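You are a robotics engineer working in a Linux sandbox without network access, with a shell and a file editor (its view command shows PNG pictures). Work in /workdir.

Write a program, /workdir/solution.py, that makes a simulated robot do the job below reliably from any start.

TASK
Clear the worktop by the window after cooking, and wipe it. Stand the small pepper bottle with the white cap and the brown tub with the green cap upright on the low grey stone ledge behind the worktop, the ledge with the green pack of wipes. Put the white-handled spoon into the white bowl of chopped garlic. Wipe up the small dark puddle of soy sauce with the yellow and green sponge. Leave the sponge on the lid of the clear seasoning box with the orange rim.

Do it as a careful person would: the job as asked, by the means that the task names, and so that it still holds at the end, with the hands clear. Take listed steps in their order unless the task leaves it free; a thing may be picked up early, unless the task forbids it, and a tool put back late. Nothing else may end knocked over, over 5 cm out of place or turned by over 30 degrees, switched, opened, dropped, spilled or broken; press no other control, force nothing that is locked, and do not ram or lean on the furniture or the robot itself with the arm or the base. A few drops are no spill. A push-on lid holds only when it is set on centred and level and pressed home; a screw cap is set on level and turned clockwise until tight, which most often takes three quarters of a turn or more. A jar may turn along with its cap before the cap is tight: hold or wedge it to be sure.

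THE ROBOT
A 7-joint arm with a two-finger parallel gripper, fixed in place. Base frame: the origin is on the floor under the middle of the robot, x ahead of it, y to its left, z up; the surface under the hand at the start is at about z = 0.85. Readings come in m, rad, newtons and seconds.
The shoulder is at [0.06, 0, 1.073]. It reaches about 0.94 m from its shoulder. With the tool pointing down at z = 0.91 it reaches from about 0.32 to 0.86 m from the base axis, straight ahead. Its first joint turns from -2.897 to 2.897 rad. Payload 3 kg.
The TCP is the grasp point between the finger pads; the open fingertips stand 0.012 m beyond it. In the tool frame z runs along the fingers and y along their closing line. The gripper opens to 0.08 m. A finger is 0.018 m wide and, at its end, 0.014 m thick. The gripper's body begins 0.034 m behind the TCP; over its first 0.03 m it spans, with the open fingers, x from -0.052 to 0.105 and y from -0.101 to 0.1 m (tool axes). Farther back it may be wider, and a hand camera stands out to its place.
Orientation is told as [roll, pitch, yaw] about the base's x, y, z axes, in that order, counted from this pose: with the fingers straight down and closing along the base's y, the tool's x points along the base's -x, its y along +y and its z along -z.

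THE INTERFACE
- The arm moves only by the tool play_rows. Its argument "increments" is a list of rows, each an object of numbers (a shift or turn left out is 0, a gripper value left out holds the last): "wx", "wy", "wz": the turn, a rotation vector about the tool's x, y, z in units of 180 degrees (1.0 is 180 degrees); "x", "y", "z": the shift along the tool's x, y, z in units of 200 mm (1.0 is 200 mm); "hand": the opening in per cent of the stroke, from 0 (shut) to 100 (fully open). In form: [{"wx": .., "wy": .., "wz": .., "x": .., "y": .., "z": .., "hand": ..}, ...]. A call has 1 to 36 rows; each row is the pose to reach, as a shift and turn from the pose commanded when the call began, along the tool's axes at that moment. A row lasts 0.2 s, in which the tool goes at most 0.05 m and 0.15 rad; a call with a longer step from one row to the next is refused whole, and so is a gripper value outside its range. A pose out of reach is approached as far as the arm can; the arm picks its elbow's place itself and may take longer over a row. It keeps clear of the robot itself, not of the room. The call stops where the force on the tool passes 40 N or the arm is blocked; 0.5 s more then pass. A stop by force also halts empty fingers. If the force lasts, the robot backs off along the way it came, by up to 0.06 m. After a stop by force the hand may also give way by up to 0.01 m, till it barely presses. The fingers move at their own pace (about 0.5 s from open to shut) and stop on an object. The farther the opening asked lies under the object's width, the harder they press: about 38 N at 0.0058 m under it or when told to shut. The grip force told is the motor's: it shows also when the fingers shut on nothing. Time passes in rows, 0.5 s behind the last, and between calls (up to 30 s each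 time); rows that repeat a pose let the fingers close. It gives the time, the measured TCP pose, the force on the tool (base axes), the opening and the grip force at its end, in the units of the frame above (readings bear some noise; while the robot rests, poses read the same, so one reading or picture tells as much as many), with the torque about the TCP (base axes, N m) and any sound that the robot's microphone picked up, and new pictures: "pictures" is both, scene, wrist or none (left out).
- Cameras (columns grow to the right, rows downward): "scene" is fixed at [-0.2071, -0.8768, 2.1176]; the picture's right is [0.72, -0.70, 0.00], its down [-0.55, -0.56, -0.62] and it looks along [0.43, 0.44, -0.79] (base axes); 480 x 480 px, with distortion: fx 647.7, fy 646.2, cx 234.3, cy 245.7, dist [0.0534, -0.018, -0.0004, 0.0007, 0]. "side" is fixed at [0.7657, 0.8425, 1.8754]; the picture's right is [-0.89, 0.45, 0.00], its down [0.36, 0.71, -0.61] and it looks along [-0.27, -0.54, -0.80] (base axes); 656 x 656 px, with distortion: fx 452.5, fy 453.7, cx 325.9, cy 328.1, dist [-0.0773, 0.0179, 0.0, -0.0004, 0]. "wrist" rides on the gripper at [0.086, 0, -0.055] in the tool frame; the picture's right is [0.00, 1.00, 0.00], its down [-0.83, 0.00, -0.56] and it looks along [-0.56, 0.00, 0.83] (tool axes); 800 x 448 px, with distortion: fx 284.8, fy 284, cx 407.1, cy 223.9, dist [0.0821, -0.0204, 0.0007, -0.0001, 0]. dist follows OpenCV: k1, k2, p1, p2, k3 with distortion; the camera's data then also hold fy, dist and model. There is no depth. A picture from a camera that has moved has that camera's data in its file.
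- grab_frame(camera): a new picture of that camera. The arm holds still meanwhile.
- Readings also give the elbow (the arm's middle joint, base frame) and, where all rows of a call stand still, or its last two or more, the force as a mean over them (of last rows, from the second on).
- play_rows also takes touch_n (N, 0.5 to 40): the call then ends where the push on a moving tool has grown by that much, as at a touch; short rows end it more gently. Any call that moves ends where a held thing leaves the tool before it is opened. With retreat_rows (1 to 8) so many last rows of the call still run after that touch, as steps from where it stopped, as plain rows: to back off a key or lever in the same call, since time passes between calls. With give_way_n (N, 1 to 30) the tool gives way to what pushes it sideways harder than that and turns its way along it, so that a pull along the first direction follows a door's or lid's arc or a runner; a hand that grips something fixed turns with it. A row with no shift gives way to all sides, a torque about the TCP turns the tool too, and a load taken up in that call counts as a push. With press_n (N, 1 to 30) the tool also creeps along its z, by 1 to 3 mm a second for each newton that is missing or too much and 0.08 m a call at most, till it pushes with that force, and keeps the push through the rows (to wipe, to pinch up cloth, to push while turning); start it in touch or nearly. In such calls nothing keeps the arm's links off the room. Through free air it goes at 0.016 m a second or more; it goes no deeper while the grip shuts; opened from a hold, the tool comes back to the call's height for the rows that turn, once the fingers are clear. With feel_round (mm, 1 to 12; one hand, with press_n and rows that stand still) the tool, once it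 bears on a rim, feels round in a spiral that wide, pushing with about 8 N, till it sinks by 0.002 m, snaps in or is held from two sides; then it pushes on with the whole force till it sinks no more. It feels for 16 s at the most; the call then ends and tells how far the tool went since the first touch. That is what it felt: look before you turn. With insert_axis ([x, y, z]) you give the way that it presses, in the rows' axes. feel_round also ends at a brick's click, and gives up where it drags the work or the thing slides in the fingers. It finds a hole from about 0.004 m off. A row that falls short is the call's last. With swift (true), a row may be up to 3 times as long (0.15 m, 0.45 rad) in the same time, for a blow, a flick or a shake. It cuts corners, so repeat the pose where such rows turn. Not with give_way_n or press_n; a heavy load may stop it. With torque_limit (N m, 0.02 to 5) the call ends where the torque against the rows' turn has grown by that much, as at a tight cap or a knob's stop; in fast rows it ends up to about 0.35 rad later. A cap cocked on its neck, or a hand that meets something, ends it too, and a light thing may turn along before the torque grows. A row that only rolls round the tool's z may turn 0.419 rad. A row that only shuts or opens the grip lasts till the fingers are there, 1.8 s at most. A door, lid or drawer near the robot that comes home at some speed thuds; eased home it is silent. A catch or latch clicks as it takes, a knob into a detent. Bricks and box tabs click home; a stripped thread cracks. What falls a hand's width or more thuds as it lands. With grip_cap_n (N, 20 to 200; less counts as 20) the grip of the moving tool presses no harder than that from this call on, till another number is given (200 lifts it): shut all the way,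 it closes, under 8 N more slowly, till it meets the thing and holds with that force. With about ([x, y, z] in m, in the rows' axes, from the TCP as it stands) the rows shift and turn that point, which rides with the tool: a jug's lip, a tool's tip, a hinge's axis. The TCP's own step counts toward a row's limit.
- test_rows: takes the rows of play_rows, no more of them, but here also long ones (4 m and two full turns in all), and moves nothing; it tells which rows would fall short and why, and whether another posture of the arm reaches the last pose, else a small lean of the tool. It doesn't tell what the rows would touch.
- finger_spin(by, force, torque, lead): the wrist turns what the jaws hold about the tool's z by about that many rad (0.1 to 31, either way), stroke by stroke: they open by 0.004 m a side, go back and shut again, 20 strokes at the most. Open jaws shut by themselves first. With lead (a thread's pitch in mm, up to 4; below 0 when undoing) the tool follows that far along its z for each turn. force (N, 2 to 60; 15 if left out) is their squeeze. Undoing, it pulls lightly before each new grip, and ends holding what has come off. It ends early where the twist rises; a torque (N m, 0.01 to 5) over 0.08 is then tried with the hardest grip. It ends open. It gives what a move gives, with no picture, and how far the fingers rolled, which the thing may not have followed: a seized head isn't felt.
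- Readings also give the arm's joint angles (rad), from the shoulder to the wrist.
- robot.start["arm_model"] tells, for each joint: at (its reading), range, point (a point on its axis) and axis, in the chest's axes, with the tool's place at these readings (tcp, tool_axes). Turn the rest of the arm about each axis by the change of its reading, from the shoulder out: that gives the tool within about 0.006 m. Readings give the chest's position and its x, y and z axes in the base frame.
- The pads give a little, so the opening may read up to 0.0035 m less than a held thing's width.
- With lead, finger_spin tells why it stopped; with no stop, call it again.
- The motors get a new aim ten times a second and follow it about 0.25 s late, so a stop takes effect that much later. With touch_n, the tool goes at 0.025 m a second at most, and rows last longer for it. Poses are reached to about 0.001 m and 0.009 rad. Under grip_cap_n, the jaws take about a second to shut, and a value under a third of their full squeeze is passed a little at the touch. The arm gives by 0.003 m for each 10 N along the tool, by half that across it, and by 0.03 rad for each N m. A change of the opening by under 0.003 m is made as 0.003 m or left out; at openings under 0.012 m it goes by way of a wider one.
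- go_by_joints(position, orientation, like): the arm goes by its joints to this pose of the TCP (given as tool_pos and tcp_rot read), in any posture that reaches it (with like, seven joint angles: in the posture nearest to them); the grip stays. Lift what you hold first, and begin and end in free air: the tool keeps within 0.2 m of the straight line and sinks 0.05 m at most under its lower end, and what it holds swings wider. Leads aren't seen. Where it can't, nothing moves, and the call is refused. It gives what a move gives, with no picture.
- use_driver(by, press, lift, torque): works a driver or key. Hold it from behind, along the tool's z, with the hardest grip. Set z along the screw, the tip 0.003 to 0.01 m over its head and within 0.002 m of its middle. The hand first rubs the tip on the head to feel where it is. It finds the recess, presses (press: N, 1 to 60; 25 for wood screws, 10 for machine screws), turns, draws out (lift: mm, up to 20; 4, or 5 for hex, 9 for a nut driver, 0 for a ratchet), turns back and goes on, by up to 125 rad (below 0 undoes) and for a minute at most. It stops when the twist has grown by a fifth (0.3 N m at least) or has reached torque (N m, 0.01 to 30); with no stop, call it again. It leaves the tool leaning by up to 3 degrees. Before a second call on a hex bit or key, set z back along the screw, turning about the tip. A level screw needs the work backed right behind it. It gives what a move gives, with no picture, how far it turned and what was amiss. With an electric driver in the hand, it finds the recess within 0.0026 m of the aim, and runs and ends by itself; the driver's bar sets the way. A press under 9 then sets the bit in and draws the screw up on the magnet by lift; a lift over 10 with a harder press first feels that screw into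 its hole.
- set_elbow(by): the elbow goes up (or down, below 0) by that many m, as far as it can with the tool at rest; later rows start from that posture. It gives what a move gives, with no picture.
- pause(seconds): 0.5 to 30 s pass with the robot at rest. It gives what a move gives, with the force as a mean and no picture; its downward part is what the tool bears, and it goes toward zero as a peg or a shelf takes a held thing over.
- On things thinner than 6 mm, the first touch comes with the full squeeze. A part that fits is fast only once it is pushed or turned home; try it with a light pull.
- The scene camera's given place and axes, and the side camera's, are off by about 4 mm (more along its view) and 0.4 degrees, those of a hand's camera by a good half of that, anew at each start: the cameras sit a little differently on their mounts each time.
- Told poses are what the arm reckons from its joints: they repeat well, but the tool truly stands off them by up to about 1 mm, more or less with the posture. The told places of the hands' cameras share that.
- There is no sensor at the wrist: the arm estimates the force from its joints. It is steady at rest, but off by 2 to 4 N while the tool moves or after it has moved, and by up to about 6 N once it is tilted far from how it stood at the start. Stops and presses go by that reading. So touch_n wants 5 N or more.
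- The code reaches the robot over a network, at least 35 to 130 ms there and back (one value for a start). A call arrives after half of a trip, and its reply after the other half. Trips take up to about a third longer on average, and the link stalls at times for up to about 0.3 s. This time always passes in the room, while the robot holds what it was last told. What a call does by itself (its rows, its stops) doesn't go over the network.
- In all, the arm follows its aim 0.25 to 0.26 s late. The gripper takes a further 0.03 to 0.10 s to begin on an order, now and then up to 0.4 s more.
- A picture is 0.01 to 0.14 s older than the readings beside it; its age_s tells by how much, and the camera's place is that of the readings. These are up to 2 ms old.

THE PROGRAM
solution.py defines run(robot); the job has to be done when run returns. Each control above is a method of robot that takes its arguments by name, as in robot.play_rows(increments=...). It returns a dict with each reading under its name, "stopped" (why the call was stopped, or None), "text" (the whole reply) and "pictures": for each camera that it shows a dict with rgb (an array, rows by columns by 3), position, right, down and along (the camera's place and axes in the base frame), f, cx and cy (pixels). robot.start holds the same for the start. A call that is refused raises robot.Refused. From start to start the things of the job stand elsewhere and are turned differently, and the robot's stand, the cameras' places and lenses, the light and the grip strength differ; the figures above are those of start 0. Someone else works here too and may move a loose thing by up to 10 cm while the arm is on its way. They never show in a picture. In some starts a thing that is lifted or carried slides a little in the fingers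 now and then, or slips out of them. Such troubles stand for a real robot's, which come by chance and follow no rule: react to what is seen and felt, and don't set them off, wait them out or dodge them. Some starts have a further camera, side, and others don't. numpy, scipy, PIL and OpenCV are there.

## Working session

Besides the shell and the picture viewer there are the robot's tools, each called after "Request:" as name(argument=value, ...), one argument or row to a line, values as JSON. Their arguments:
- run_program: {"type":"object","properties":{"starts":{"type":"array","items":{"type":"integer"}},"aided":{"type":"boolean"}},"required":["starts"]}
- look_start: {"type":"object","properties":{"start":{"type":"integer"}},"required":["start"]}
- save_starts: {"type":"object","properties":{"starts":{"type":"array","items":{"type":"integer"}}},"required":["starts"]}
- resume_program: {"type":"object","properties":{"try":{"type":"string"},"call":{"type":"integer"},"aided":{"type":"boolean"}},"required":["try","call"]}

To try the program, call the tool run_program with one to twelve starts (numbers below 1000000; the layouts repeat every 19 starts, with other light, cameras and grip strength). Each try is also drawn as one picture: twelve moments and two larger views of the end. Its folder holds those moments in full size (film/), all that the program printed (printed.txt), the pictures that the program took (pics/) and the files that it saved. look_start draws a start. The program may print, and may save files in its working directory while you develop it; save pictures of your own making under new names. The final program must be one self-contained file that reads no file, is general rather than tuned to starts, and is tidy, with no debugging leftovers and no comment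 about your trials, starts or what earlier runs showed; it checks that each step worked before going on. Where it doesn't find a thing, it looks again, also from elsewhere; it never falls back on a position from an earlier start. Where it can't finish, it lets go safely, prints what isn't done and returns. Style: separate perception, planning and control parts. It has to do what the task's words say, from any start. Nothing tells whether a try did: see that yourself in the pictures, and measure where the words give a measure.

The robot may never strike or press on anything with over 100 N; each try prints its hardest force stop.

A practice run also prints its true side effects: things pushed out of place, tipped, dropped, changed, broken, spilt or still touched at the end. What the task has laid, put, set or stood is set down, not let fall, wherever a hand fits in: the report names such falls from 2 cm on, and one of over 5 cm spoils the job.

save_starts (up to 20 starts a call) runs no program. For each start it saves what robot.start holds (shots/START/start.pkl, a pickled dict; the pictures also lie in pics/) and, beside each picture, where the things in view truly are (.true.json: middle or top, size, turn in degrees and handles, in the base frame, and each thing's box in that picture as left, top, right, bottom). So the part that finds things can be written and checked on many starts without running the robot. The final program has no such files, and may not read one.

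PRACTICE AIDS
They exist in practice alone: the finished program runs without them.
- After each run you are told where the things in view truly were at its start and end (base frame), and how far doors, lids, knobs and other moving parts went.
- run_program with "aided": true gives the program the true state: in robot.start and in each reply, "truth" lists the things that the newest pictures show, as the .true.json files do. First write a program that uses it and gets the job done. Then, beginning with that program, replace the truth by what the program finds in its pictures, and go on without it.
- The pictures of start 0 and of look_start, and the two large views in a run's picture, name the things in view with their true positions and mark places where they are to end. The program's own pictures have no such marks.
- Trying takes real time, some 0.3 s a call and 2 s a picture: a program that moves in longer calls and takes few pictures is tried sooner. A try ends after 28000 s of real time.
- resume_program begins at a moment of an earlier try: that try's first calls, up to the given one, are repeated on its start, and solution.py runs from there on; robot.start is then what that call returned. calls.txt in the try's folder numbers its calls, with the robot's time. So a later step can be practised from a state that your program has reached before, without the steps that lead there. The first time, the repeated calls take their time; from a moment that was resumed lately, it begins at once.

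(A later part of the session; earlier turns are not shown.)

Request:
run_program(
  starts=[68,69,70,71,72,73,74,75,76,77,78,79],
  aided=false,
)

```text
start 68: the program ran to its end; ended at 289 s after 180 calls; force stops 0; side effects: none; picture: runs/024_start68/film.png
truly, at the start (base frame, m): white pepper bottle middle [0.369, 0.293, 0.903], turned -47.0 degrees; stone ledge top [0.325, 0.721, 0.885], turned -45.0 degrees; chicken powder tub middle [0.139, 0.484, 0.895], turned 41.0 degrees; white-handled spoon middle [0.247, 0.351, 0.94], turned 1.0 degrees; white bowl middle [0.442, 0.144, 0.884], turned -41.0 degrees; sponge middle [0.699, -0.217, 0.866]; seasoning box top top [0.268, 0.348, 0.932], turned -45.0 degrees; lid middle [0.369, 0.293, 0.951], turned -47.0 degrees; seasoning box lid middle [0.268, 0.348, 0.93], turned to -0.0 degrees (shut 0.0, open 105.0); seasoning box clasp middle [0.338, 0.418, 0.935], turned to 88.0 degrees (shut 0.0, open 90.0); lid middle [0.438, 0.415, 0.973], turned -45.0 degrees; sugar cup middle [0.317, 0.351, 0.889], turned -45.0 degrees; little plastic spoon middle [0.265, 0.344, 0.886], turned -97.0 degrees; salt cup middle [0.261, 0.295, 0.889], turned -45.0 degrees; seasoning box middle [0.27, 0.35, 0.889], turned -45.0 degrees; stock cup middle [0.273, 0.395, 0.889], turned -45.0 degrees
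truly, at the end (base frame, m): white pepper bottle middle [0.53, 0.47, 0.938], turned -96.0 degrees; stone ledge top [0.325, 0.721, 0.885], turned -45.0 degrees; chicken powder tub middle [0.198, 0.7, 0.93], turned 133.0 degrees; white-handled spoon middle [0.411, 0.176, 0.913], turned -43.0 degrees; white bowl middle [0.442, 0.144, 0.884], turned -41.0 degrees; sponge middle [0.269, 0.35, 0.949]; seasoning box top top [0.268, 0.348, 0.932], turned -45.0 degrees; seasoning box lid middle [0.268, 0.348, 0.93], turned to -0.0 degrees (shut 0.0, open 105.0); seasoning box clasp middle [0.338, 0.418, 0.935], turned to 88.0 degrees (shut 0.0, open 90.0); lid middle [0.438, 0.415, 0.973], turned -45.0 degrees; stock cup middle [0.273, 0.395, 0.889], turned -45.0 degrees; sugar cup middle [0.317, 0.351, 0.889], turned -45.0 degrees; little plastic spoon middle [0.265, 0.344, 0.886], turned -97.0 degrees; seasoning box middle [0.27, 0.35, 0.889], turned -45.0 degrees; five-spice jar middle [0.438, 0.415, 0.933], turned -45.0 degrees; pepper cup middle [0.217, 0.339, 0.889], turned -45.0 degrees
truly, parts that move: seasoning box lid turns from 0 (shut) to 105 (open) degrees: -0 at the start, -0 to -0 on the way, -0 at the end; seasoning box clasp turns from 0 (shut) to 90 (open) degrees: 88 at the start, 88 to 88 on the way, 88 at the end; wipes pack lid turns from 0 (shut) to 150 (open) degrees: -0 at the start, -0 to -0 on the way, -0 at the end; light switch rocker turns from -7 (shut) to 7 (open) degrees: 7 at the start, 7 to 7 on the way, 7 at the end; hob power key slides from 0 (shut) to 2 (open) mm: -0 at the start, -0 to -0 on the way, -0 at the end; narrow cupboard door turns from 0 (shut) to 108 (open) degrees: 0 at the start, 0 to 0 on the way, 0 at the end
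All done.

start 69: the program ran to its end; ended at 299 s after 182 calls; force stops 0; side effects: none; picture: runs/024_start69/film.png
truly, at the start (base frame, m): white pepper bottle middle [0.41, 0.09, 0.903], turned -90.0 degrees; stone ledge top [0.69, 0.43, 0.885], turned -90.0 degrees; chicken powder tub middle [0.319, 0.43, 0.895], turned -12.0 degrees; white-handled spoon middle [0.413, 0.247, 0.934], turned 112.0 degrees; white bowl middle [0.362, -0.04, 0.884], turned -96.0 degrees; sponge middle [0.315, -0.431, 0.866]; seasoning box top top [0.386, 0.206, 0.932], turned -90.0 degrees; wipes pack lid middle [0.572, 0.346, 0.951], turned to -0.0 degrees (shut 0.0, open 150.0); wipes lid frame middle [0.572, 0.347, 0.947], turned -90.0 degrees; seasoning box clasp middle [0.484, 0.206, 0.935], turned to 88.0 degrees (shut 0.0, open 90.0); seasoning box lid middle [0.386, 0.206, 0.93], turned to -0.0 degrees (shut 0.0, open 105.0); lid middle [0.319, 0.43, 0.935], turned -12.0 degrees; lid middle [0.554, 0.134, 0.973], turned -90.0 degrees; kitchen wipes pack middle [0.57, 0.347, 0.915]; stock cup middle [0.422, 0.236, 0.889], turned -90.0 degrees; lid middle [0.41, 0.09, 0.951], turned -90.0 degrees
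truly, at the end (base frame, m): white pepper bottle middle [0.677, 0.105, 0.938], turned -146.0 degrees; stone ledge top [0.69, 0.43, 0.885], turned -90.0 degrees; chicken powder tub middle [0.587, 0.503, 0.93], turned -26.0 degrees; white-handled spoon middle [0.353, -0.005, 0.917], turned -75.0 degrees; white bowl middle [0.363, -0.041, 0.884], turned -97.0 degrees; sponge middle [0.389, 0.203, 0.949]; seasoning box top top [0.386, 0.207, 0.932], turned -90.0 degrees; seasoning box lid middle [0.386, 0.207, 0.93], turned to -0.0 degrees (shut 0.0, open 105.0); seasoning box clasp middle [0.484, 0.207, 0.935], turned to 88.0 degrees (shut 0.0, open 90.0); lid middle [0.554, 0.134, 0.973], turned -90.0 degrees; stock cup middle [0.422, 0.236, 0.889], turned -90.0 degrees; sugar cup middle [0.422, 0.174, 0.889], turned -90.0 degrees; little plastic spoon middle [0.381, 0.206, 0.886], turned -142.0 degrees; seasoning box middle [0.389, 0.207, 0.889], turned -90.0 degrees; five-spice jar middle [0.554, 0.134, 0.933], turned -90.0 degrees; pepper cup middle [0.343, 0.236, 0.889], turned -90.0 degrees
truly, parts that move: wipes pack lid turns from 0 (shut) to 150 (open) degrees: -0 at the start, -0 to -0 on the way, -0 at the end; seasoning box clasp turns from 0 (shut) to 90 (open) degrees: 88 at the start, 88 to 88 on the way, 88 at the end; seasoning box lid turns from 0 (shut) to 105 (open) degrees: -0 at the start, -0 to -0 on the way, -0 at the end; light switch rocker turns from -7 (shut) to 7 (open) degrees: 7 at the start, 7 to 7 on the way, 7 at the end; narrow cupboard door turns from 0 (shut) to 108 (open) degrees: 0 at the start, 0 to 0 on the way, 0 at the end; window handle turns from 0 (shut) to 90 (open) degrees: 0 at the start, 0 to 0 on the way, 0 at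 the end
All done.

start 70: the program ran to its end; ended at 286 s after 179 calls; force stops 0; side effects: none; picture: runs/024_start70/film.png
truly, at the start (base frame, m): white pepper bottle middle [0.344, 0.332, 0.903], turned -142.0 degrees; stone ledge top [0.325, 0.792, 0.885], turned -45.0 degrees; chicken powder tub middle [0.126, 0.467, 0.895], turned -110.0 degrees; white-handled spoon middle [0.247, 0.423, 0.94], turned 71.0 degrees; white bowl middle [0.434, 0.207, 0.884], turned 7.0 degrees; sponge middle [0.743, -0.116, 0.866]; seasoning box top top [0.268, 0.419, 0.932], turned -45.0 degrees; lid middle [0.126, 0.467, 0.935], turned -110.0 degrees; seasoning box lid middle [0.268, 0.419, 0.93], turned to -0.0 degrees (shut 0.0, open 105.0); pepper cup middle [0.217, 0.41, 0.889], turned -45.0 degrees; lid middle [0.344, 0.332, 0.951], turned -142.0 degrees; salt cup middle [0.261, 0.366, 0.889], turned -45.0 degrees; little plastic spoon middle [0.265, 0.415, 0.886], turned -97.0 degrees; seasoning box middle [0.27, 0.421, 0.889], turned -45.0 degrees; seasoning box clasp middle [0.337, 0.488, 0.935], turned to 88.0 degrees (shut 0.0, open 90.0); stock cup middle [0.273, 0.466, 0.889], turned -45.0 degrees
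truly, at the end (base frame, m): white pepper bottle middle [0.571, 0.548, 0.938], turned -140.0 degrees; stone ledge top [0.325, 0.792, 0.885], turned -45.0 degrees; chicken powder tub middle [0.213, 0.751, 0.93], turned -93.0 degrees; white-handled spoon middle [0.4, 0.227, 0.916], turned -30.0 degrees; white bowl middle [0.434, 0.207, 0.884], turned 7.0 degrees; sponge middle [0.266, 0.418, 0.949]; seasoning box top top [0.268, 0.419, 0.932], turned -45.0 degrees; seasoning box lid middle [0.268, 0.419, 0.93], turned to -0.0 degrees (shut 0.0, open 105.0); seasoning box clasp middle [0.337, 0.488, 0.935], turned to 88.0 degrees (shut 0.0, open 90.0); lid middle [0.438, 0.486, 0.973], turned -45.0 degrees; stock cup middle [0.273, 0.466, 0.889], turned -45.0 degrees; sugar cup middle [0.317, 0.422, 0.889], turned -45.0 degrees; seasoning box middle [0.27, 0.421, 0.889], turned -45.0 degrees; pepper cup middle [0.217, 0.41, 0.889], turned -45.0 degrees; salt cup middle [0.261, 0.366, 0.889], turned -45.0 degrees; five-spice jar middle [0.438, 0.486, 0.933], turned -45.0 degrees
truly, parts that move: seasoning box lid turns from 0 (shut) to 105 (open) degrees: -0 at the start, -0 to -0 on the way, -0 at the end; seasoning box clasp turns from 0 (shut) to 90 (open) degrees: 88 at the start, 88 to 88 on the way, 88 at the end; light switch rocker turns from -7 (shut) to 7 (open) degrees: 7 at the start, 7 to 7 on the way, 7 at the end; wipes pack lid turns from 0 (shut) to 150 (open) degrees: -0 at the start, -0 to -0 on the way, -0 at the end; hob power key slides from 0 (shut) to 2 (open) mm: -0 at the start, -0 to -0 on the way, -0 at the end; narrow cupboard door turns from 0 (shut) to 108 (open) degrees: 0 at the start, 0 to 0 on the way, 0 at the end
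All done.

start 71: the program ran to its end; ended at 318 s after 189 calls; force stops 0; side effects: none; picture: runs/024_start71/film.png
truly, at the start (base frame, m): white pepper bottle middle [0.311, 0.243, 0.903], turned 141.0 degrees; stone ledge top [0.29, 0.686, 0.885], turned -45.0 degrees; chicken powder tub middle [0.056, 0.442, 0.895], turned -43.0 degrees; white-handled spoon middle [0.205, 0.317, 0.94], turned -152.0 degrees; white bowl middle [0.411, 0.139, 0.884], turned 135.0 degrees; sponge middle [0.718, -0.256, 0.866]; seasoning box top top [0.233, 0.313, 0.932], turned -45.0 degrees; lid middle [0.056, 0.442, 0.935], turned -43.0 degrees; wipes pack lid middle [0.266, 0.543, 0.951], turned to -0.0 degrees (shut 0.0, open 150.0); wipes lid frame middle [0.265, 0.544, 0.947], turned -45.0 degrees; kitchen wipes pack middle [0.264, 0.542, 0.915]; seasoning box clasp middle [0.302, 0.382, 0.935], turned to 88.0 degrees (shut 0.0, open 90.0); seasoning box lid middle [0.233, 0.313, 0.93], turned to -0.0 degrees (shut 0.0, open 105.0); stock cup middle [0.237, 0.359, 0.889], turned -45.0 degrees; pepper cup middle [0.181, 0.303, 0.889], turned -45.0 degrees; seasoning box middle [0.235, 0.315, 0.889], turned -45.0 degrees
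truly, at the end (base frame, m): white pepper bottle middle [0.509, 0.448, 0.938], turned 82.0 degrees; stone ledge top [0.29, 0.686, 0.885], turned -45.0 degrees; chicken powder tub middle [0.165, 0.667, 0.93], turned -41.0 degrees; white-handled spoon middle [0.38, 0.172, 0.913], turned -45.0 degrees; white bowl middle [0.411, 0.139, 0.884], turned 135.0 degrees; sponge middle [0.234, 0.315, 0.949]; seasoning box top top [0.233, 0.313, 0.932], turned -45.0 degrees; seasoning box lid middle [0.233, 0.313, 0.93], turned to -0.0 degrees (shut 0.0, open 105.0); seasoning box clasp middle [0.302, 0.382, 0.935], turned to 88.0 degrees (shut 0.0, open 90.0); lid middle [0.403, 0.38, 0.973], turned -45.0 degrees; stock cup middle [0.237, 0.359, 0.889], turned -45.0 degrees; little plastic spoon middle [0.23, 0.309, 0.886], turned -97.0 degrees; sugar cup middle [0.281, 0.315, 0.889], turned -45.0 degrees; seasoning box middle [0.235, 0.315, 0.889], turned -45.0 degrees; five-spice jar middle [0.403, 0.38, 0.933], turned -45.0 degrees; pepper cup middle [0.181, 0.303, 0.889], turned -45.0 degrees
truly, parts that move: wipes pack lid turns from 0 (shut) to 150 (open) degrees: -0 at the start, -0 to -0 on the way, -0 at the end; seasoning box clasp turns from 0 (shut) to 90 (open) degrees: 88 at the start, 88 to 88 on the way, 88 at the end; seasoning box lid turns from 0 (shut) to 105 (open) degrees: -0 at the start, -0 to -0 on the way, -0 at the end; light switch rocker turns from -7 (shut) to 7 (open) degrees: 7 at the start, 7 to 7 on the way, 7 at the end; narrow cupboard door turns from 0 (shut) to 108 (open) degrees: 0 at the start, 0 to 0 on the way, 0 at the end; window handle turns from 0 (shut) to 90 (open) degrees: 0 at the start, 0 to 0 on the way, 0 at the end
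All done.

start 72: the program ran to its end; ended at 289 s after 184 calls; force stops 0; side effects: none; picture: runs/024_start72/film.png
truly, at the start (base frame, m): white pepper bottle middle [0.269, 0.236, 0.903], turned 119.0 degrees; stone ledge top [0.254, 0.721, 0.885], turned -45.0 degrees; chicken powder tub middle [0.049, 0.404, 0.895], turned 24.0 degrees; white-handled spoon middle [0.182, 0.33, 0.94], turned 75.0 degrees; white bowl middle [0.412, 0.151, 0.884], turned 52.0 degrees; sponge middle [0.632, -0.205, 0.866]; seasoning box top top [0.198, 0.348, 0.932], turned -45.0 degrees; lid middle [0.55, 0.344, 1.111], turned -80.0 degrees; lid middle [0.368, 0.415, 0.973], turned -45.0 degrees; lid middle [0.269, 0.236, 0.951], turned 119.0 degrees; soy sauce bottle middle [0.55, 0.344, 1.001], turned -80.0 degrees; five-spice jar middle [0.368, 0.415, 0.933], turned -45.0 degrees; seasoning box clasp middle [0.267, 0.418, 0.935], turned to 88.0 degrees (shut 0.0, open 90.0); seasoning box lid middle [0.198, 0.348, 0.93], turned to -0.0 degrees (shut 0.0, open 105.0); light switch rocker middle [0.606, 0.244, 0.967], turned to 7.0 degrees (shut -7.0, open 7.0); sugar cup middle [0.246, 0.351, 0.889], turned -45.0 degrees
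truly, at the end (base frame, m): white pepper bottle middle [0.472, 0.481, 0.938], turned 82.0 degrees; stone ledge top [0.254, 0.721, 0.885], turned -45.0 degrees; chicken powder tub middle [0.125, 0.696, 0.93], turned 26.0 degrees; white-handled spoon middle [0.38, 0.181, 0.914], turned -44.0 degrees; white bowl middle [0.412, 0.151, 0.884], turned 52.0 degrees; sponge middle [0.2, 0.348, 0.949]; seasoning box top top [0.197, 0.348, 0.932], turned -45.0 degrees; seasoning box lid middle [0.197, 0.348, 0.93], turned to -0.0 degrees (shut 0.0, open 105.0); seasoning box clasp middle [0.267, 0.418, 0.935], turned to 88.0 degrees (shut 0.0, open 90.0); lid middle [0.368, 0.415, 0.973], turned -45.0 degrees; little plastic spoon middle [0.194, 0.344, 0.886], turned -97.0 degrees; sugar cup middle [0.246, 0.351, 0.889], turned -45.0 degrees; stock cup middle [0.202, 0.395, 0.889], turned -45.0 degrees; seasoning box middle [0.199, 0.35, 0.889], turned -45.0 degrees; five-spice jar middle [0.368, 0.415, 0.933], turned -45.0 degrees; salt cup middle [0.19, 0.295, 0.889], turned -45.0 degrees
truly, parts that move: seasoning box clasp turns from 0 (shut) to 90 (open) degrees: 88 at the start, 88 to 88 on the way, 88 at the end; seasoning box lid turns from 0 (shut) to 105 (open) degrees: -0 at the start, -0 to -0 on the way, -0 at the end; light switch rocker turns from -7 (shut) to 7 (open) degrees: 7 at the start, 7 to 7 on the way, 7 at the end; wipes pack lid turns from 0 (shut) to 150 (open) degrees: -0 at the start, -0 to -0 on the way, -0 at the end; narrow cupboard door turns from 0 (shut) to 108 (open) degrees: 0 at the start, 0 to 0 on the way, 0 at the end; window handle turns from 0 (shut) to 90 (open) degrees: 0 at the start, 0 to 0 on the way, 0 at the end
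All done.

start 73: the program ran to its end; ended at 285 s after 185 calls; force stops 0; side effects: none; picture: runs/024_start73/film.png
truly, at the start (base frame, m): white pepper bottle middle [0.46, -0.06, 0.903], turned -90.0 degrees; stone ledge top [0.74, 0.28, 0.885], turned -90.0 degrees; chicken powder tub middle [0.398, 0.253, 0.895], turned 6.0 degrees; white-handled spoon middle [0.468, 0.054, 0.94], turned -77.0 degrees; white bowl middle [0.387, -0.227, 0.884], turned 62.0 degrees; sponge middle [0.374, -0.528, 0.866]; seasoning box top top [0.436, 0.056, 0.932], turned -90.0 degrees; lid middle [0.682, -0.196, 1.111], turned -125.0 degrees; lid middle [0.46, -0.06, 0.951], turned -90.0 degrees; lid middle [0.604, -0.016, 0.973], turned -90.0 degrees; five-spice jar middle [0.604, -0.016, 0.933], turned -90.0 degrees; soy sauce bottle middle [0.682, -0.196, 1.001], turned -125.0 degrees; seasoning box clasp middle [0.534, 0.056, 0.935], turned to 88.0 degrees (shut 0.0, open 90.0); seasoning box lid middle [0.436, 0.056, 0.93], turned to -0.0 degrees (shut 0.0, open 105.0); sugar cup middle [0.472, 0.024, 0.889], turned -90.0 degrees; light switch rocker middle [0.651, -0.306, 0.967], turned to 7.0 degrees (shut -7.0, open 7.0)
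truly, at the end (base frame, m): white pepper bottle middle [0.73, -0.044, 0.938], turned -118.0 degrees; stone ledge top [0.74, 0.28, 0.885], turned -90.0 degrees; chicken powder tub middle [0.64, 0.354, 0.93], turned -8.0 degrees; white-handled spoon middle [0.399, -0.188, 0.915], turned -105.0 degrees; white bowl middle [0.387, -0.228, 0.884], turned 61.0 degrees; sponge middle [0.439, 0.057, 0.949]; seasoning box top top [0.436, 0.056, 0.932], turned -90.0 degrees; seasoning box lid middle [0.436, 0.056, 0.93], turned to -0.0 degrees (shut 0.0, open 105.0); seasoning box clasp middle [0.534, 0.056, 0.935], turned to 88.0 degrees (shut 0.0, open 90.0); lid middle [0.604, -0.016, 0.973], turned -90.0 degrees; stock cup middle [0.472, 0.086, 0.889], turned -90.0 degrees; sugar cup middle [0.472, 0.024, 0.889], turned -90.0 degrees; little plastic spoon middle [0.431, 0.056, 0.886], turned -142.0 degrees; seasoning box middle [0.439, 0.056, 0.889], turned -90.0 degrees; five-spice jar middle [0.604, -0.016, 0.933], turned -90.0 degrees; pepper cup middle [0.393, 0.086, 0.889], turned -90.0 degrees
truly, parts that move: seasoning box clasp turns from 0 (shut) to 90 (open) degrees: 88 at the start, 88 to 88 on the way, 88 at the end; seasoning box lid turns from 0 (shut) to 105 (open) degrees: -0 at the start, -0 to -0 on the way, -0 at the end; light switch rocker turns from -7 (shut) to 7 (open) degrees: 7 at the start, 7 to 7 on the way, 7 at the end; wipes pack lid turns from 0 (shut) to 150 (open) degrees: -0 at the start, -0 to -0 on the way, -0 at the end; narrow cupboard door turns from 0 (shut) to 108 (open) degrees: 0 at the start, 0 to 0 on the way, 0 at the end; window handle turns from 0 (shut) to 90 (open) degrees: 0 at the start, 0 to 0 on the way, 0 at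 the end
All done.

start 74: the program ran to its end; ended at 269 s after 173 calls; force stops 0; side effects: none; picture: runs/024_start74/film.png
truly, at the start (base frame, m): white pepper bottle middle [0.339, 0.34, 0.903], turned -138.0 degrees; stone ledge top [0.325, 0.792, 0.885], turned -45.0 degrees; chicken powder tub middle [0.08, 0.551, 0.895], turned 35.0 degrees; white-handled spoon middle [0.279, 0.39, 0.94], turned -144.0 degrees; white bowl middle [0.474, 0.228, 0.884], turned 26.0 degrees; sponge middle [0.648, -0.009, 0.866]; seasoning box top top [0.268, 0.419, 0.932], turned -45.0 degrees; lid middle [0.339, 0.34, 0.951], turned -138.0 degrees; crumpled tissue middle [0.63, 0.16, 0.872], its own corners [[0.615, 0.13, 0.854], [0.636, 0.151, 0.853], [0.662, 0.199, 0.851], [0.609, 0.184, 0.864]], 26% lying open; starch bag middle [0.684, 0.229, 0.934], turned -42.0 degrees; lid middle [0.621, 0.415, 1.111], turned -80.0 degrees; light switch rocker middle [0.676, 0.315, 0.967], turned to 7.0 degrees (shut -7.0, open 7.0)
truly, at the end (base frame, m): white pepper bottle middle [0.585, 0.545, 0.938], turned 134.0 degrees; stone ledge top [0.325, 0.792, 0.885], turned -45.0 degrees; chicken powder tub middle [0.457, 0.609, 0.93], turned 62.0 degrees; white-handled spoon middle [0.466, 0.267, 0.915], turned -75.0 degrees; white bowl middle [0.474, 0.227, 0.884], turned 26.0 degrees; sponge middle [0.268, 0.419, 0.949]; seasoning box top top [0.268, 0.419, 0.932], turned -45.0 degrees; seasoning box lid middle [0.268, 0.419, 0.93], turned to -0.0 degrees (shut 0.0, open 105.0); seasoning box clasp middle [0.337, 0.488, 0.935], turned to 88.0 degrees (shut 0.0, open 90.0); lid middle [0.438, 0.486, 0.973], turned -45.0 degrees; stock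 cup middle [0.273, 0.466, 0.889], turned -45.0 degrees; sugar cup middle [0.317, 0.422, 0.889], turned -45.0 degrees; seasoning box middle [0.27, 0.421, 0.889], turned -45.0 degrees; pepper cup middle [0.217, 0.41, 0.889], turned -45.0 degrees; five-spice jar middle [0.438, 0.486, 0.933], turned -45.0 degrees; salt cup middle [0.261, 0.366, 0.889], turned -45.0 degrees
truly, parts that move: light switch rocker turns from -7 (shut) to 7 (open) degrees: 7 at the start, 7 to 7 on the way, 7 at the end; seasoning box lid turns from 0 (shut) to 105 (open) degrees: -0 at the start, -0 to -0 on the way, -0 at the end; seasoning box clasp turns from 0 (shut) to 90 (open) degrees: 88 at the start, 88 to 88 on the way, 88 at the end; wipes pack lid turns from 0 (shut) to 150 (open) degrees: -0 at the start, -0 to -0 on the way, -0 at the end; narrow cupboard door turns from 0 (shut) to 108 (open) degrees: 0 at the start, 0 to 0 on the way, 0 at the end
All done.

start 75: the program ran to its end; ended at 295 s after 182 calls; force stops 0; side effects: none; picture: runs/024_start75/film.png
truly, at the start (base frame, m): white pepper bottle middle [0.409, -0.068, 0.903], turned -31.0 degrees; stone ledge top [0.74, 0.28, 0.885], turned -90.0 degrees; chicken powder tub middle [0.363, 0.228, 0.895], turned -30.0 degrees; white-handled spoon middle [0.436, 0.064, 0.94], turned -131.0 degrees; white bowl middle [0.377, -0.192, 0.884], turned -1.0 degrees; sponge middle [0.351, -0.615, 0.866]; seasoning box top top [0.436, 0.056, 0.932], turned -90.0 degrees; wipes pack lid middle [0.622, 0.196, 0.951], turned to -0.0 degrees (shut 0.0, open 150.0); wipes lid frame middle [0.622, 0.197, 0.947], turned -90.0 degrees; lid middle [0.363, 0.228, 0.935], turned -30.0 degrees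; kitchen wipes pack middle [0.62, 0.197, 0.915]; seasoning box clasp middle [0.534, 0.056, 0.935], turned to 88.0 degrees (shut 0.0, open 90.0); seasoning box lid middle [0.436, 0.056, 0.93], turned to -0.0 degrees (shut 0.0, open 105.0); stock cup middle [0.472, 0.086, 0.889], turned -90.0 degrees; lid middle [0.604, -0.016, 0.973], turned -90.0 degrees; pepper cup middle [0.393, 0.086, 0.889], turned -90.0 degrees
truly, at the end (base frame, m): white pepper bottle middle [0.727, -0.045, 0.938], turned -64.0 degrees; stone ledge top [0.74, 0.28, 0.885], turned -90.0 degrees; chicken powder tub middle [0.639, 0.333, 0.93], turned -29.0 degrees; white-handled spoon middle [0.386, -0.154, 0.916], turned -105.0 degrees; white bowl middle [0.377, -0.193, 0.884], turned -1.0 degrees; sponge middle [0.44, 0.056, 0.949]; seasoning box top top [0.436, 0.056, 0.932], turned -90.0 degrees; seasoning box lid middle [0.436, 0.056, 0.93], turned to -0.0 degrees (shut 0.0, open 105.0); seasoning box clasp middle [0.534, 0.056, 0.935], turned to 88.0 degrees (shut 0.0, open 90.0); lid middle [0.604, -0.016, 0.973], turned -90.0 degrees; sugar cup middle [0.472, 0.024, 0.889], turned -90.0 degrees; stock cup middle [0.472, 0.086, 0.889], turned -90.0 degrees; five-spice jar middle [0.604, -0.016, 0.933], turned -90.0 degrees; seasoning box middle [0.439, 0.056, 0.889], turned -90.0 degrees; salt cup middle [0.393, 0.024, 0.889], turned -90.0 degrees; pepper cup middle [0.393, 0.086, 0.889], turned -90.0 degrees
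truly, parts that move: wipes pack lid turns from 0 (shut) to 150 (open) degrees: -0 at the start, -0 to -0 on the way, -0 at the end; seasoning box clasp turns from 0 (shut) to 90 (open) degrees: 88 at the start, 88 to 88 on the way, 88 at the end; seasoning box lid turns from 0 (shut) to 105 (open) degrees: -0 at the start, -0 to -0 on the way, -0 at the end; light switch rocker turns from -7 (shut) to 7 (open) degrees: 7 at the start, 7 to 7 on the way, 7 at the end; narrow cupboard door turns from 0 (shut) to 108 (open) degrees: 0 at the start, 0 to 0 on the way, 0 at the end; window handle turns from 0 (shut) to 90 (open) degrees: 0 at the start, 0 to 0 on the way, 0 at the end
All done.

start 76: the program ran to its end; ended at 309 s after 190 calls; force stops 0; side effects: none; picture: runs/024_start76/film.png
truly, at the start (base frame, m): white pepper bottle middle [0.45, -0.131, 0.903], turned -42.0 degrees; chicken powder tub middle [0.411, 0.188, 0.895], turned 97.0 degrees; white-handled spoon middle [0.448, 0.044, 0.934], turned 91.0 degrees; white bowl middle [0.442, -0.291, 0.884], turned -80.0 degrees; sponge middle [0.377, -0.697, 0.866]; seasoning box top top [0.436, 0.006, 0.932], turned -90.0 degrees; seasoning box lid middle [0.436, 0.006, 0.93], turned to -0.0 degrees (shut 0.0, open 105.0); lid middle [0.45, -0.131, 0.951], turned -42.0 degrees; seasoning box clasp middle [0.534, 0.006, 0.935], turned to 88.0 degrees (shut 0.0, open 90.0); lid middle [0.603, -0.067, 0.973], turned -90.0 degrees; lid middle [0.411, 0.188, 0.935], turned 97.0 degrees; pepper cup middle [0.393, 0.036, 0.889], turned -90.0 degrees; salt cup middle [0.393, -0.026, 0.889], turned -90.0 degrees; little plastic spoon middle [0.431, 0.006, 0.886], turned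 -142.0 degrees; seasoning box middle [0.439, 0.006, 0.889], turned -90.0 degrees; stock cup middle [0.472, 0.036, 0.889], turned -90.0 degrees
truly, at the end (base frame, m): white pepper bottle middle [0.704, -0.09, 0.938], turned -62.0 degrees; chicken powder tub middle [0.635, 0.307, 0.93], turned 20.0 degrees; white-handled spoon middle [0.444, -0.248, 0.914], turned -90.0 degrees; white bowl middle [0.442, -0.291, 0.884], turned -80.0 degrees; sponge middle [0.439, 0.007, 0.949]; seasoning box top top [0.436, 0.006, 0.932], turned -90.0 degrees; seasoning box lid middle [0.436, 0.006, 0.93], turned to -0.0 degrees (shut 0.0, open 105.0); seasoning box clasp middle [0.534, 0.006, 0.935], turned to 88.0 degrees (shut 0.0, open 90.0); lid middle [0.603, -0.067, 0.973], turned -90.0 degrees; sugar cup middle [0.472, -0.026, 0.889], turned -90.0 degrees; stock cup middle [0.472, 0.036, 0.889], turned -90.0 degrees; little plastic spoon middle [0.431, 0.006, 0.886], turned -143.0 degrees; seasoning box middle [0.439, 0.006, 0.889], turned -90.0 degrees; five-spice jar middle [0.603, -0.067, 0.933], turned -90.0 degrees; salt cup middle [0.393, -0.026, 0.889], turned -90.0 degrees; pepper cup middle [0.393, 0.036, 0.889], turned -90.0 degrees
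truly, parts that move: seasoning box lid turns from 0 (shut) to 105 (open) degrees: -0 at the start, -0 to -0 on the way, -0 at the end; seasoning box clasp turns from 0 (shut) to 90 (open) degrees: 88 at the start, 88 to 88 on the way, 88 at the end; light switch rocker turns from -7 (shut) to 7 (open) degrees: 7 at the start, 7 to 7 on the way, 7 at the end; wipes pack lid turns from 0 (shut) to 150 (open) degrees: -0 at the start, -0 to -0 on the way, -0 at the end; narrow cupboard door turns from 0 (shut) to 108 (open) degrees: 0 at the start, 0 to 0 on the way, 0 at the end
All done.

start 77: the program ran to its end; ended at 301 s after 186 calls; force stops 0; side effects: none; picture: runs/024_start77/film.png
truly, at the start (base frame, m): white pepper bottle middle [0.46, -0.103, 0.903], turned -70.0 degrees; stone ledge top [0.74, 0.23, 0.885], turned -90.0 degrees; chicken powder tub middle [0.409, 0.236, 0.895], turned 53.0 degrees; white-handled spoon middle [0.394, 0.056, 0.934], turned 82.0 degrees; white bowl middle [0.403, -0.245, 0.884], turned 84.0 degrees; sponge middle [0.358, -0.649, 0.866]; seasoning box top top [0.436, 0.006, 0.932], turned -90.0 degrees; lid middle [0.682, -0.246, 1.111], turned -125.0 degrees; lid middle [0.46, -0.103, 0.951], turned -70.0 degrees; light switch rocker middle [0.651, -0.356, 0.967], turned to 7.0 degrees (shut -7.0, open 7.0); soy sauce bottle middle [0.682, -0.246, 1.001], turned -125.0 degrees; lid middle [0.604, -0.066, 0.973], turned -90.0 degrees; crumpled tissue middle [0.509, -0.433, 0.872], its own corners [[0.477, -0.443, 0.854], [0.507, -0.443, 0.853], [0.559, -0.428, 0.851], [0.511, -0.401, 0.864]], 26% lying open; starch bag middle [0.595, -0.422, 0.934], turned -87.0 degrees; seasoning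 box lid middle [0.436, 0.006, 0.93], turned to -0.0 degrees (shut 0.0, open 105.0); five-spice jar middle [0.604, -0.066, 0.933], turned -90.0 degrees
truly, at the end (base frame, m): white pepper bottle middle [0.725, -0.096, 0.938], turned -144.0 degrees; stone ledge top [0.74, 0.23, 0.885], turned -90.0 degrees; chicken powder tub middle [0.637, 0.284, 0.93], turned 10.0 degrees; white-handled spoon middle [0.391, -0.206, 0.914], turned -73.0 degrees; white bowl middle [0.403, -0.245, 0.884], turned 84.0 degrees; sponge middle [0.434, 0.006, 0.949]; seasoning box top top [0.436, 0.006, 0.932], turned -90.0 degrees; seasoning box lid middle [0.436, 0.006, 0.93], turned to -0.0 degrees (shut 0.0, open 105.0); seasoning box clasp middle [0.534, 0.006, 0.935], turned to 88.0 degrees (shut 0.0, open 90.0); lid middle [0.604, -0.066, 0.973], turned -90.0 degrees; sugar cup middle [0.472, -0.026, 0.889], turned -90.0 degrees; little plastic spoon middle [0.431, 0.006, 0.886], turned -142.0 degrees; stock cup middle [0.472, 0.036, 0.889], turned -90.0 degrees; seasoning box middle [0.439, 0.006, 0.889], turned -90.0 degrees; salt cup middle [0.393, -0.026, 0.889], turned -90.0 degrees; five-spice jar middle [0.604, -0.066, 0.933], turned -90.0 degrees
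truly, parts that move: light switch rocker turns from -7 (shut) to 7 (open) degrees: 7 at the start, 7 to 7 on the way, 7 at the end; seasoning box lid turns from 0 (shut) to 105 (open) degrees: -0 at the start, -0 to -0 on the way, -0 at the end; seasoning box clasp turns from 0 (shut) to 90 (open) degrees: 88 at the start, 88 to 88 on the way, 88 at the end; wipes pack lid turns from 0 (shut) to 150 (open) degrees: -0 at the start, -0 to -0 on the way, -0 at the end; narrow cupboard door turns from 0 (shut) to 108 (open) degrees: 0 at the start, 0 to 0 on the way, 0 at the end; window handle turns from 0 (shut) to 90 (open) degrees: 0 at the start, 0 to 0 on the way, 0 at the end
All done.

start 78: the program ran to its end; ended at 295 s after 186 calls; force stops 0; side effects: none; picture: runs/024_start78/film.png
truly, at the start (base frame, m): white pepper bottle middle [0.41, -0.01, 0.903], turned -90.0 degrees; stone ledge top [0.69, 0.33, 0.885], turned -90.0 degrees; chicken powder tub middle [0.344, 0.291, 0.895], turned -39.0 degrees; white-handled spoon middle [0.392, 0.109, 0.94], turned -123.0 degrees; white bowl middle [0.374, -0.167, 0.884], turned 112.0 degrees; sponge middle [0.299, -0.516, 0.866]; seasoning box top top [0.386, 0.106, 0.932], turned -90.0 degrees; lid middle [0.632, -0.146, 1.111], turned -125.0 degrees; lid middle [0.41, -0.01, 0.951], turned -90.0 degrees; lid middle [0.554, 0.034, 0.973], turned -90.0 degrees; soy sauce bottle middle [0.632, -0.146, 1.001], turned -125.0 degrees; light switch rocker middle [0.601, -0.256, 0.967], turned to 7.0 degrees (shut -7.0, open 7.0); five-spice jar middle [0.554, 0.034, 0.933], turned -90.0 degrees; seasoning box clasp middle [0.484, 0.106, 0.935], turned to 88.0 degrees (shut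 0.0, open 90.0); seasoning box lid middle [0.386, 0.106, 0.93], turned to -0.0 degrees (shut 0.0, open 105.0); sugar cup middle [0.422, 0.074, 0.889], turned -90.0 degrees
truly, at the end (base frame, m): white pepper bottle middle [0.675, 0.007, 0.938], turned -146.0 degrees; stone ledge top [0.69, 0.33, 0.885], turned -90.0 degrees; chicken powder tub middle [0.585, 0.386, 0.93], turned -76.0 degrees; white-handled spoon middle [0.394, -0.132, 0.915], turned -119.0 degrees; white bowl middle [0.374, -0.167, 0.884], turned 112.0 degrees; sponge middle [0.385, 0.111, 0.949]; seasoning box top top [0.386, 0.106, 0.932], turned -90.0 degrees; seasoning box lid middle [0.386, 0.106, 0.93], turned to -0.0 degrees (shut 0.0, open 105.0); seasoning box clasp middle [0.484, 0.106, 0.935], turned to 88.0 degrees (shut 0.0, open 90.0); lid middle [0.554, 0.034, 0.973], turned -90.0 degrees; stock cup middle [0.422, 0.136, 0.889], turned -90.0 degrees; little plastic spoon middle [0.381, 0.106, 0.886], turned -142.0 degrees; sugar cup middle [0.422, 0.074, 0.889], turned -90.0 degrees; seasoning box middle [0.389, 0.106, 0.889], turned -90.0 degrees; pepper cup middle [0.343, 0.136, 0.889], turned -90.0 degrees; salt cup middle [0.343, 0.074, 0.889], turned -90.0 degrees
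truly, parts that move: light switch rocker turns from -7 (shut) to 7 (open) degrees: 7 at the start, 7 to 7 on the way, 7 at the end; seasoning box clasp turns from 0 (shut) to 90 (open) degrees: 88 at the start, 88 to 88 on the way, 88 at the end; seasoning box lid turns from 0 (shut) to 105 (open) degrees: -0 at the start, -0 to -0 on the way, -0 at the end; wipes pack lid turns from 0 (shut) to 150 (open) degrees: -0 at the start, -0 to -0 on the way, -0 at the end; narrow cupboard door turns from 0 (shut) to 108 (open) degrees: 0 at the start, 0 to 0 on the way, 0 at the end; window handle turns from 0 (shut) to 90 (open) degrees: 0 at the start, 0 to 0 on the way, 0 at the end
All done.

start 79: the program ran to its end; ended at 310 s after 187 calls; force stops 0; side effects: none; picture: runs/024_start79/film.png
truly, at the start (base frame, m): white pepper bottle middle [0.439, -0.069, 0.903], turned 156.0 degrees; chicken powder tub middle [0.366, 0.221, 0.895], turned 114.0 degrees; white-handled spoon middle [0.471, 0.124, 0.934], turned 78.0 degrees; white bowl middle [0.449, -0.221, 0.884], turned -14.0 degrees; sponge middle [0.377, -0.623, 0.866]; seasoning box top top [0.436, 0.056, 0.932], turned -90.0 degrees; lid middle [0.439, -0.069, 0.951], turned 156.0 degrees; seasoning box lid middle [0.436, 0.056, 0.93], turned to -0.0 degrees (shut 0.0, open 105.0); lid middle [0.603, -0.017, 0.973], turned -90.0 degrees; seasoning box clasp middle [0.534, 0.056, 0.935], turned to 88.0 degrees (shut 0.0, open 90.0); salt cup middle [0.393, 0.024, 0.889], turned -90.0 degrees; sugar cup middle [0.472, 0.024, 0.889], turned -90.0 degrees; little plastic spoon middle [0.431, 0.056, 0.886], turned -142.0 degrees; seasoning box middle [0.439, 0.056,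 0.889], turned -90.0 degrees; pepper cup middle [0.393, 0.086, 0.889], turned -90.0 degrees; lid middle [0.682, -0.196, 1.111], turned -125.0 degrees
truly, at the end (base frame, m): white pepper bottle middle [0.723, -0.042, 0.938], turned 117.0 degrees; chicken powder tub middle [0.631, 0.336, 0.93], turned 115.0 degrees; white-handled spoon middle [0.449, -0.181, 0.915], turned -89.0 degrees; white bowl middle [0.449, -0.221, 0.884], turned -14.0 degrees; sponge middle [0.438, 0.056, 0.949]; seasoning box top top [0.436, 0.056, 0.932], turned -90.0 degrees; seasoning box lid middle [0.436, 0.056, 0.93], turned to -0.0 degrees (shut 0.0, open 105.0); seasoning box clasp middle [0.534, 0.056, 0.935], turned to 88.0 degrees (shut 0.0, open 90.0); lid middle [0.603, -0.017, 0.973], turned -90.0 degrees; sugar cup middle [0.472, 0.024, 0.889], turned -90.0 degrees; little plastic spoon middle [0.431, 0.056, 0.886], turned -143.0 degrees; stock cup middle [0.472, 0.086, 0.889], turned -90.0 degrees; seasoning box middle [0.439, 0.056, 0.889], turned -90.0 degrees; five-spice jar middle [0.603, -0.017, 0.933], turned -90.0 degrees; salt cup middle [0.393, 0.024, 0.889], turned -90.0 degrees; pepper cup middle [0.393, 0.086, 0.889], turned -90.0 degrees
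truly, parts that move: seasoning box lid turns from 0 (shut) to 105 (open) degrees: -0 at the start, -0 to -0 on the way, -0 at the end; seasoning box clasp turns from 0 (shut) to 90 (open) degrees: 88 at the start, 88 to 88 on the way, 88 at the end; wipes pack lid turns from 0 (shut) to 150 (open) degrees: -0 at the start, -0 to -0 on the way, -0 at the end; light switch rocker turns from -7 (shut) to 7 (open) degrees: 7 at the start, 7 to 7 on the way, 7 at the end; narrow cupboard door turns from 0 (shut) to 108 (open) degrees: 0 at the start, 0 to 0 on the way, 0 at the end; hob power key slides from 0 (shut) to 2 (open) mm: -0 at the start, -0 to -0 on the way, -0 at the end; window handle turns from 0 (shut) to 90 (open) degrees: 0 at the start, 0 to 0 on the way, 0 at the end
All done.
```

```bash
cd /workdir && ls runs/024_start68 runs/024_start68/film runs/024_start68/pics | head -120; cat runs/024_start68/printed.txt; sed -n 1,400p runs/024_start68/calls.txt | cut -c1-160 | tail -75; cat wipeview.py
```

```text
runs/024_start68:
calls.txt
film
film.png
pics
printed.txt
solution.py

runs/024_start68/film:
00_0s.png
01_16s.png
02_65s.png
03_81s.png
04_98s.png
05_115s.png
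06_130s.png
07_164s.png
08_184s.png
09_220s.png
10_254s.png
11_289s.png

runs/024_start68/pics:
000_scene.json
000_scene.png
000_side.json
000_side.png
000_wrist.json
000_wrist.png
007_wrist.json
007_wrist.png
010_wrist.json
010_wrist.png
013_wrist.json
013_wrist.png
015_wrist.json
015_wrist.png
018_wrist.json
018_wrist.png
021_wrist.json
021_wrist.png
023_wrist.json
023_wrist.png
026_wrist.json
026_wrist.png
029_wrist.json
029_wrist.png
031_wrist.json
031_wrist.png
034_wrist.json
034_wrist.png
043_wrist.json
043_wrist.png
047_wrist.json
047_wrist.png
049_wrist.json
049_wrist.png
055_wrist.json
055_wrist.png
072_wrist.json
072_wrist.png
078_wrist.json
078_wrist.png
080_wrist.json
080_wrist.png
083_wrist.json
083_wrist.png
086_wrist.json
086_wrist.png
102_wrist.json
102_wrist.png
107_wrist.json
107_wrist.png
110_wrist.json
110_wrist.png
112_wrist.json
112_wrist.png
117_wrist.json
117_wrist.png
119_wrist.json
119_wrist.png
121_wrist.json
121_wrist.png
125_wrist.json
125_wrist.png
134_scene.json
134_scene.png
145_wrist.json
145_wrist.png
149_wrist.json
149_wrist.png
152_wrist.json
152_wrist.png
154_wrist.json
154_wrist.png
156_wrist.json
156_wrist.png
158_wrist.json
158_wrist.png
160_wrist.json
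160_wrist.png
164_wrist.json
164_wrist.png
182_wrist.json
182_wrist.png
183_scene.json
183_scene.png
194_wrist.json
194_wrist.png
197_wrist.json
197_wrist.png
200_wrist.json
200_wrist.png
205_wrist.json
205_wrist.png
207_wrist.json
207_wrist.png
All done.
106 166.5 s play_rows
107 167.6 s play_rows
108 169.4 s play_rows
109 170.6 s play_rows
110 171.7 s play_rows
111 173.3 s play_rows
112 174.5 s go_by_joints
113 174.5 s grab_frame
114 175.7 s play_rows
115 177.3 s play_rows
116 178.9 s play_rows
117 180.1 s go_by_joints
118 181.1 s play_rows
119 184.2 s play_rows
120 185.4 s play_rows
121 186.8 s play_rows
122 188.7 s play_rows
123 188.8 s grab_frame
124 190.1 s play_rows
125 192.2 s play_rows
126 193.8 s go_by_joints
127 193.9 s grab_frame
128 195.7 s play_rows
129 195.7 s grab_frame
130 197.5 s play_rows
131 197.5 s grab_frame
132 201.1 s play_rows
133 201.2 s grab_frame
134 202.3 s play_rows
135 202.4 s grab_frame
136 203.4 s play_rows
137 203.5 s grab_frame
138 207.9 s play_rows
139 210.2 s play_rows
140 210.3 s grab_frame
141 211.8 s play_rows
142 212.7 s play_rows
143 215.3 s play_rows
144 216.7 s play_rows
145 217.9 s play_rows
146 219.7 s play_rows
147 221.3 s play_rows
148 224.2 s play_rows
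149 231.9 s play_rows
150 239.7 s play_rows
151 247.5 s play_rows
152 250.3 s play_rows
153 252.2 s play_rows
154 253.6 s play_rows
155 253.7 s grab_frame
156 253.8 s grab_frame
157 256.9 s play_rows
158 258.4 s go_by_joints
159 260.8 s play_rows
160 262.1 s go_by_joints
161 263.1 s play_rows
162 266.7 s play_rows
163 267.9 s play_rows
164 269.3 s play_rows
165 270.4 s play_rows
166 270.5 s grab_frame
167 272.0 s play_rows
168 274.2 s play_rows
169 274.2 s grab_frame
170 276.8 s play_rows
171 279.2 s play_rows
172 279.3 s grab_frame
173 281.6 s play_rows
174 283.5 s play_rows
175 284.9 s go_by_joints
176 284.9 s grab_frame
177 286.8 s play_rows
178 286.9 s grab_frame
179 288.1 s play_rows
180 288.9 s play_rows
import sys,glob,re,json
from dv import *
ims=[];lab=[]
for d in sorted(glob.glob(sys.argv[1]+'*'),key=snum):
    xy=np.array(eval(sys.argv[2])) if len(sys.argv)>2 else None
    m=re.search(r'find_puddle.*Puddle\[ *(\S+) +(\S+?) *\]',open(d+'/log.txt').read()); xy=np.array([float(m[1]),float(m[2])])
    fs=sorted(glob.glob(d+'/pics/*_wrist.png')); near=[]
    for f in fs:
        v=View(loadpic(f)); 
        if np.linalg.norm(v.position[:2]-xy)<0.125 and v.position[2]<1.24:
            c,w=v.warp(Grid(xy,0.1,0.001),WORKTOP)
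            if w[70:130,70:130].min()>0: near.append((v.position[2],show(c,w,150)))
    low=[i for z,i in near if z<1.1]
    ims+=[near[0][1],low[-1]]; lab+=[snum(d),'after']
mont(ims,'v/wipe.png',6,1,lab)
```

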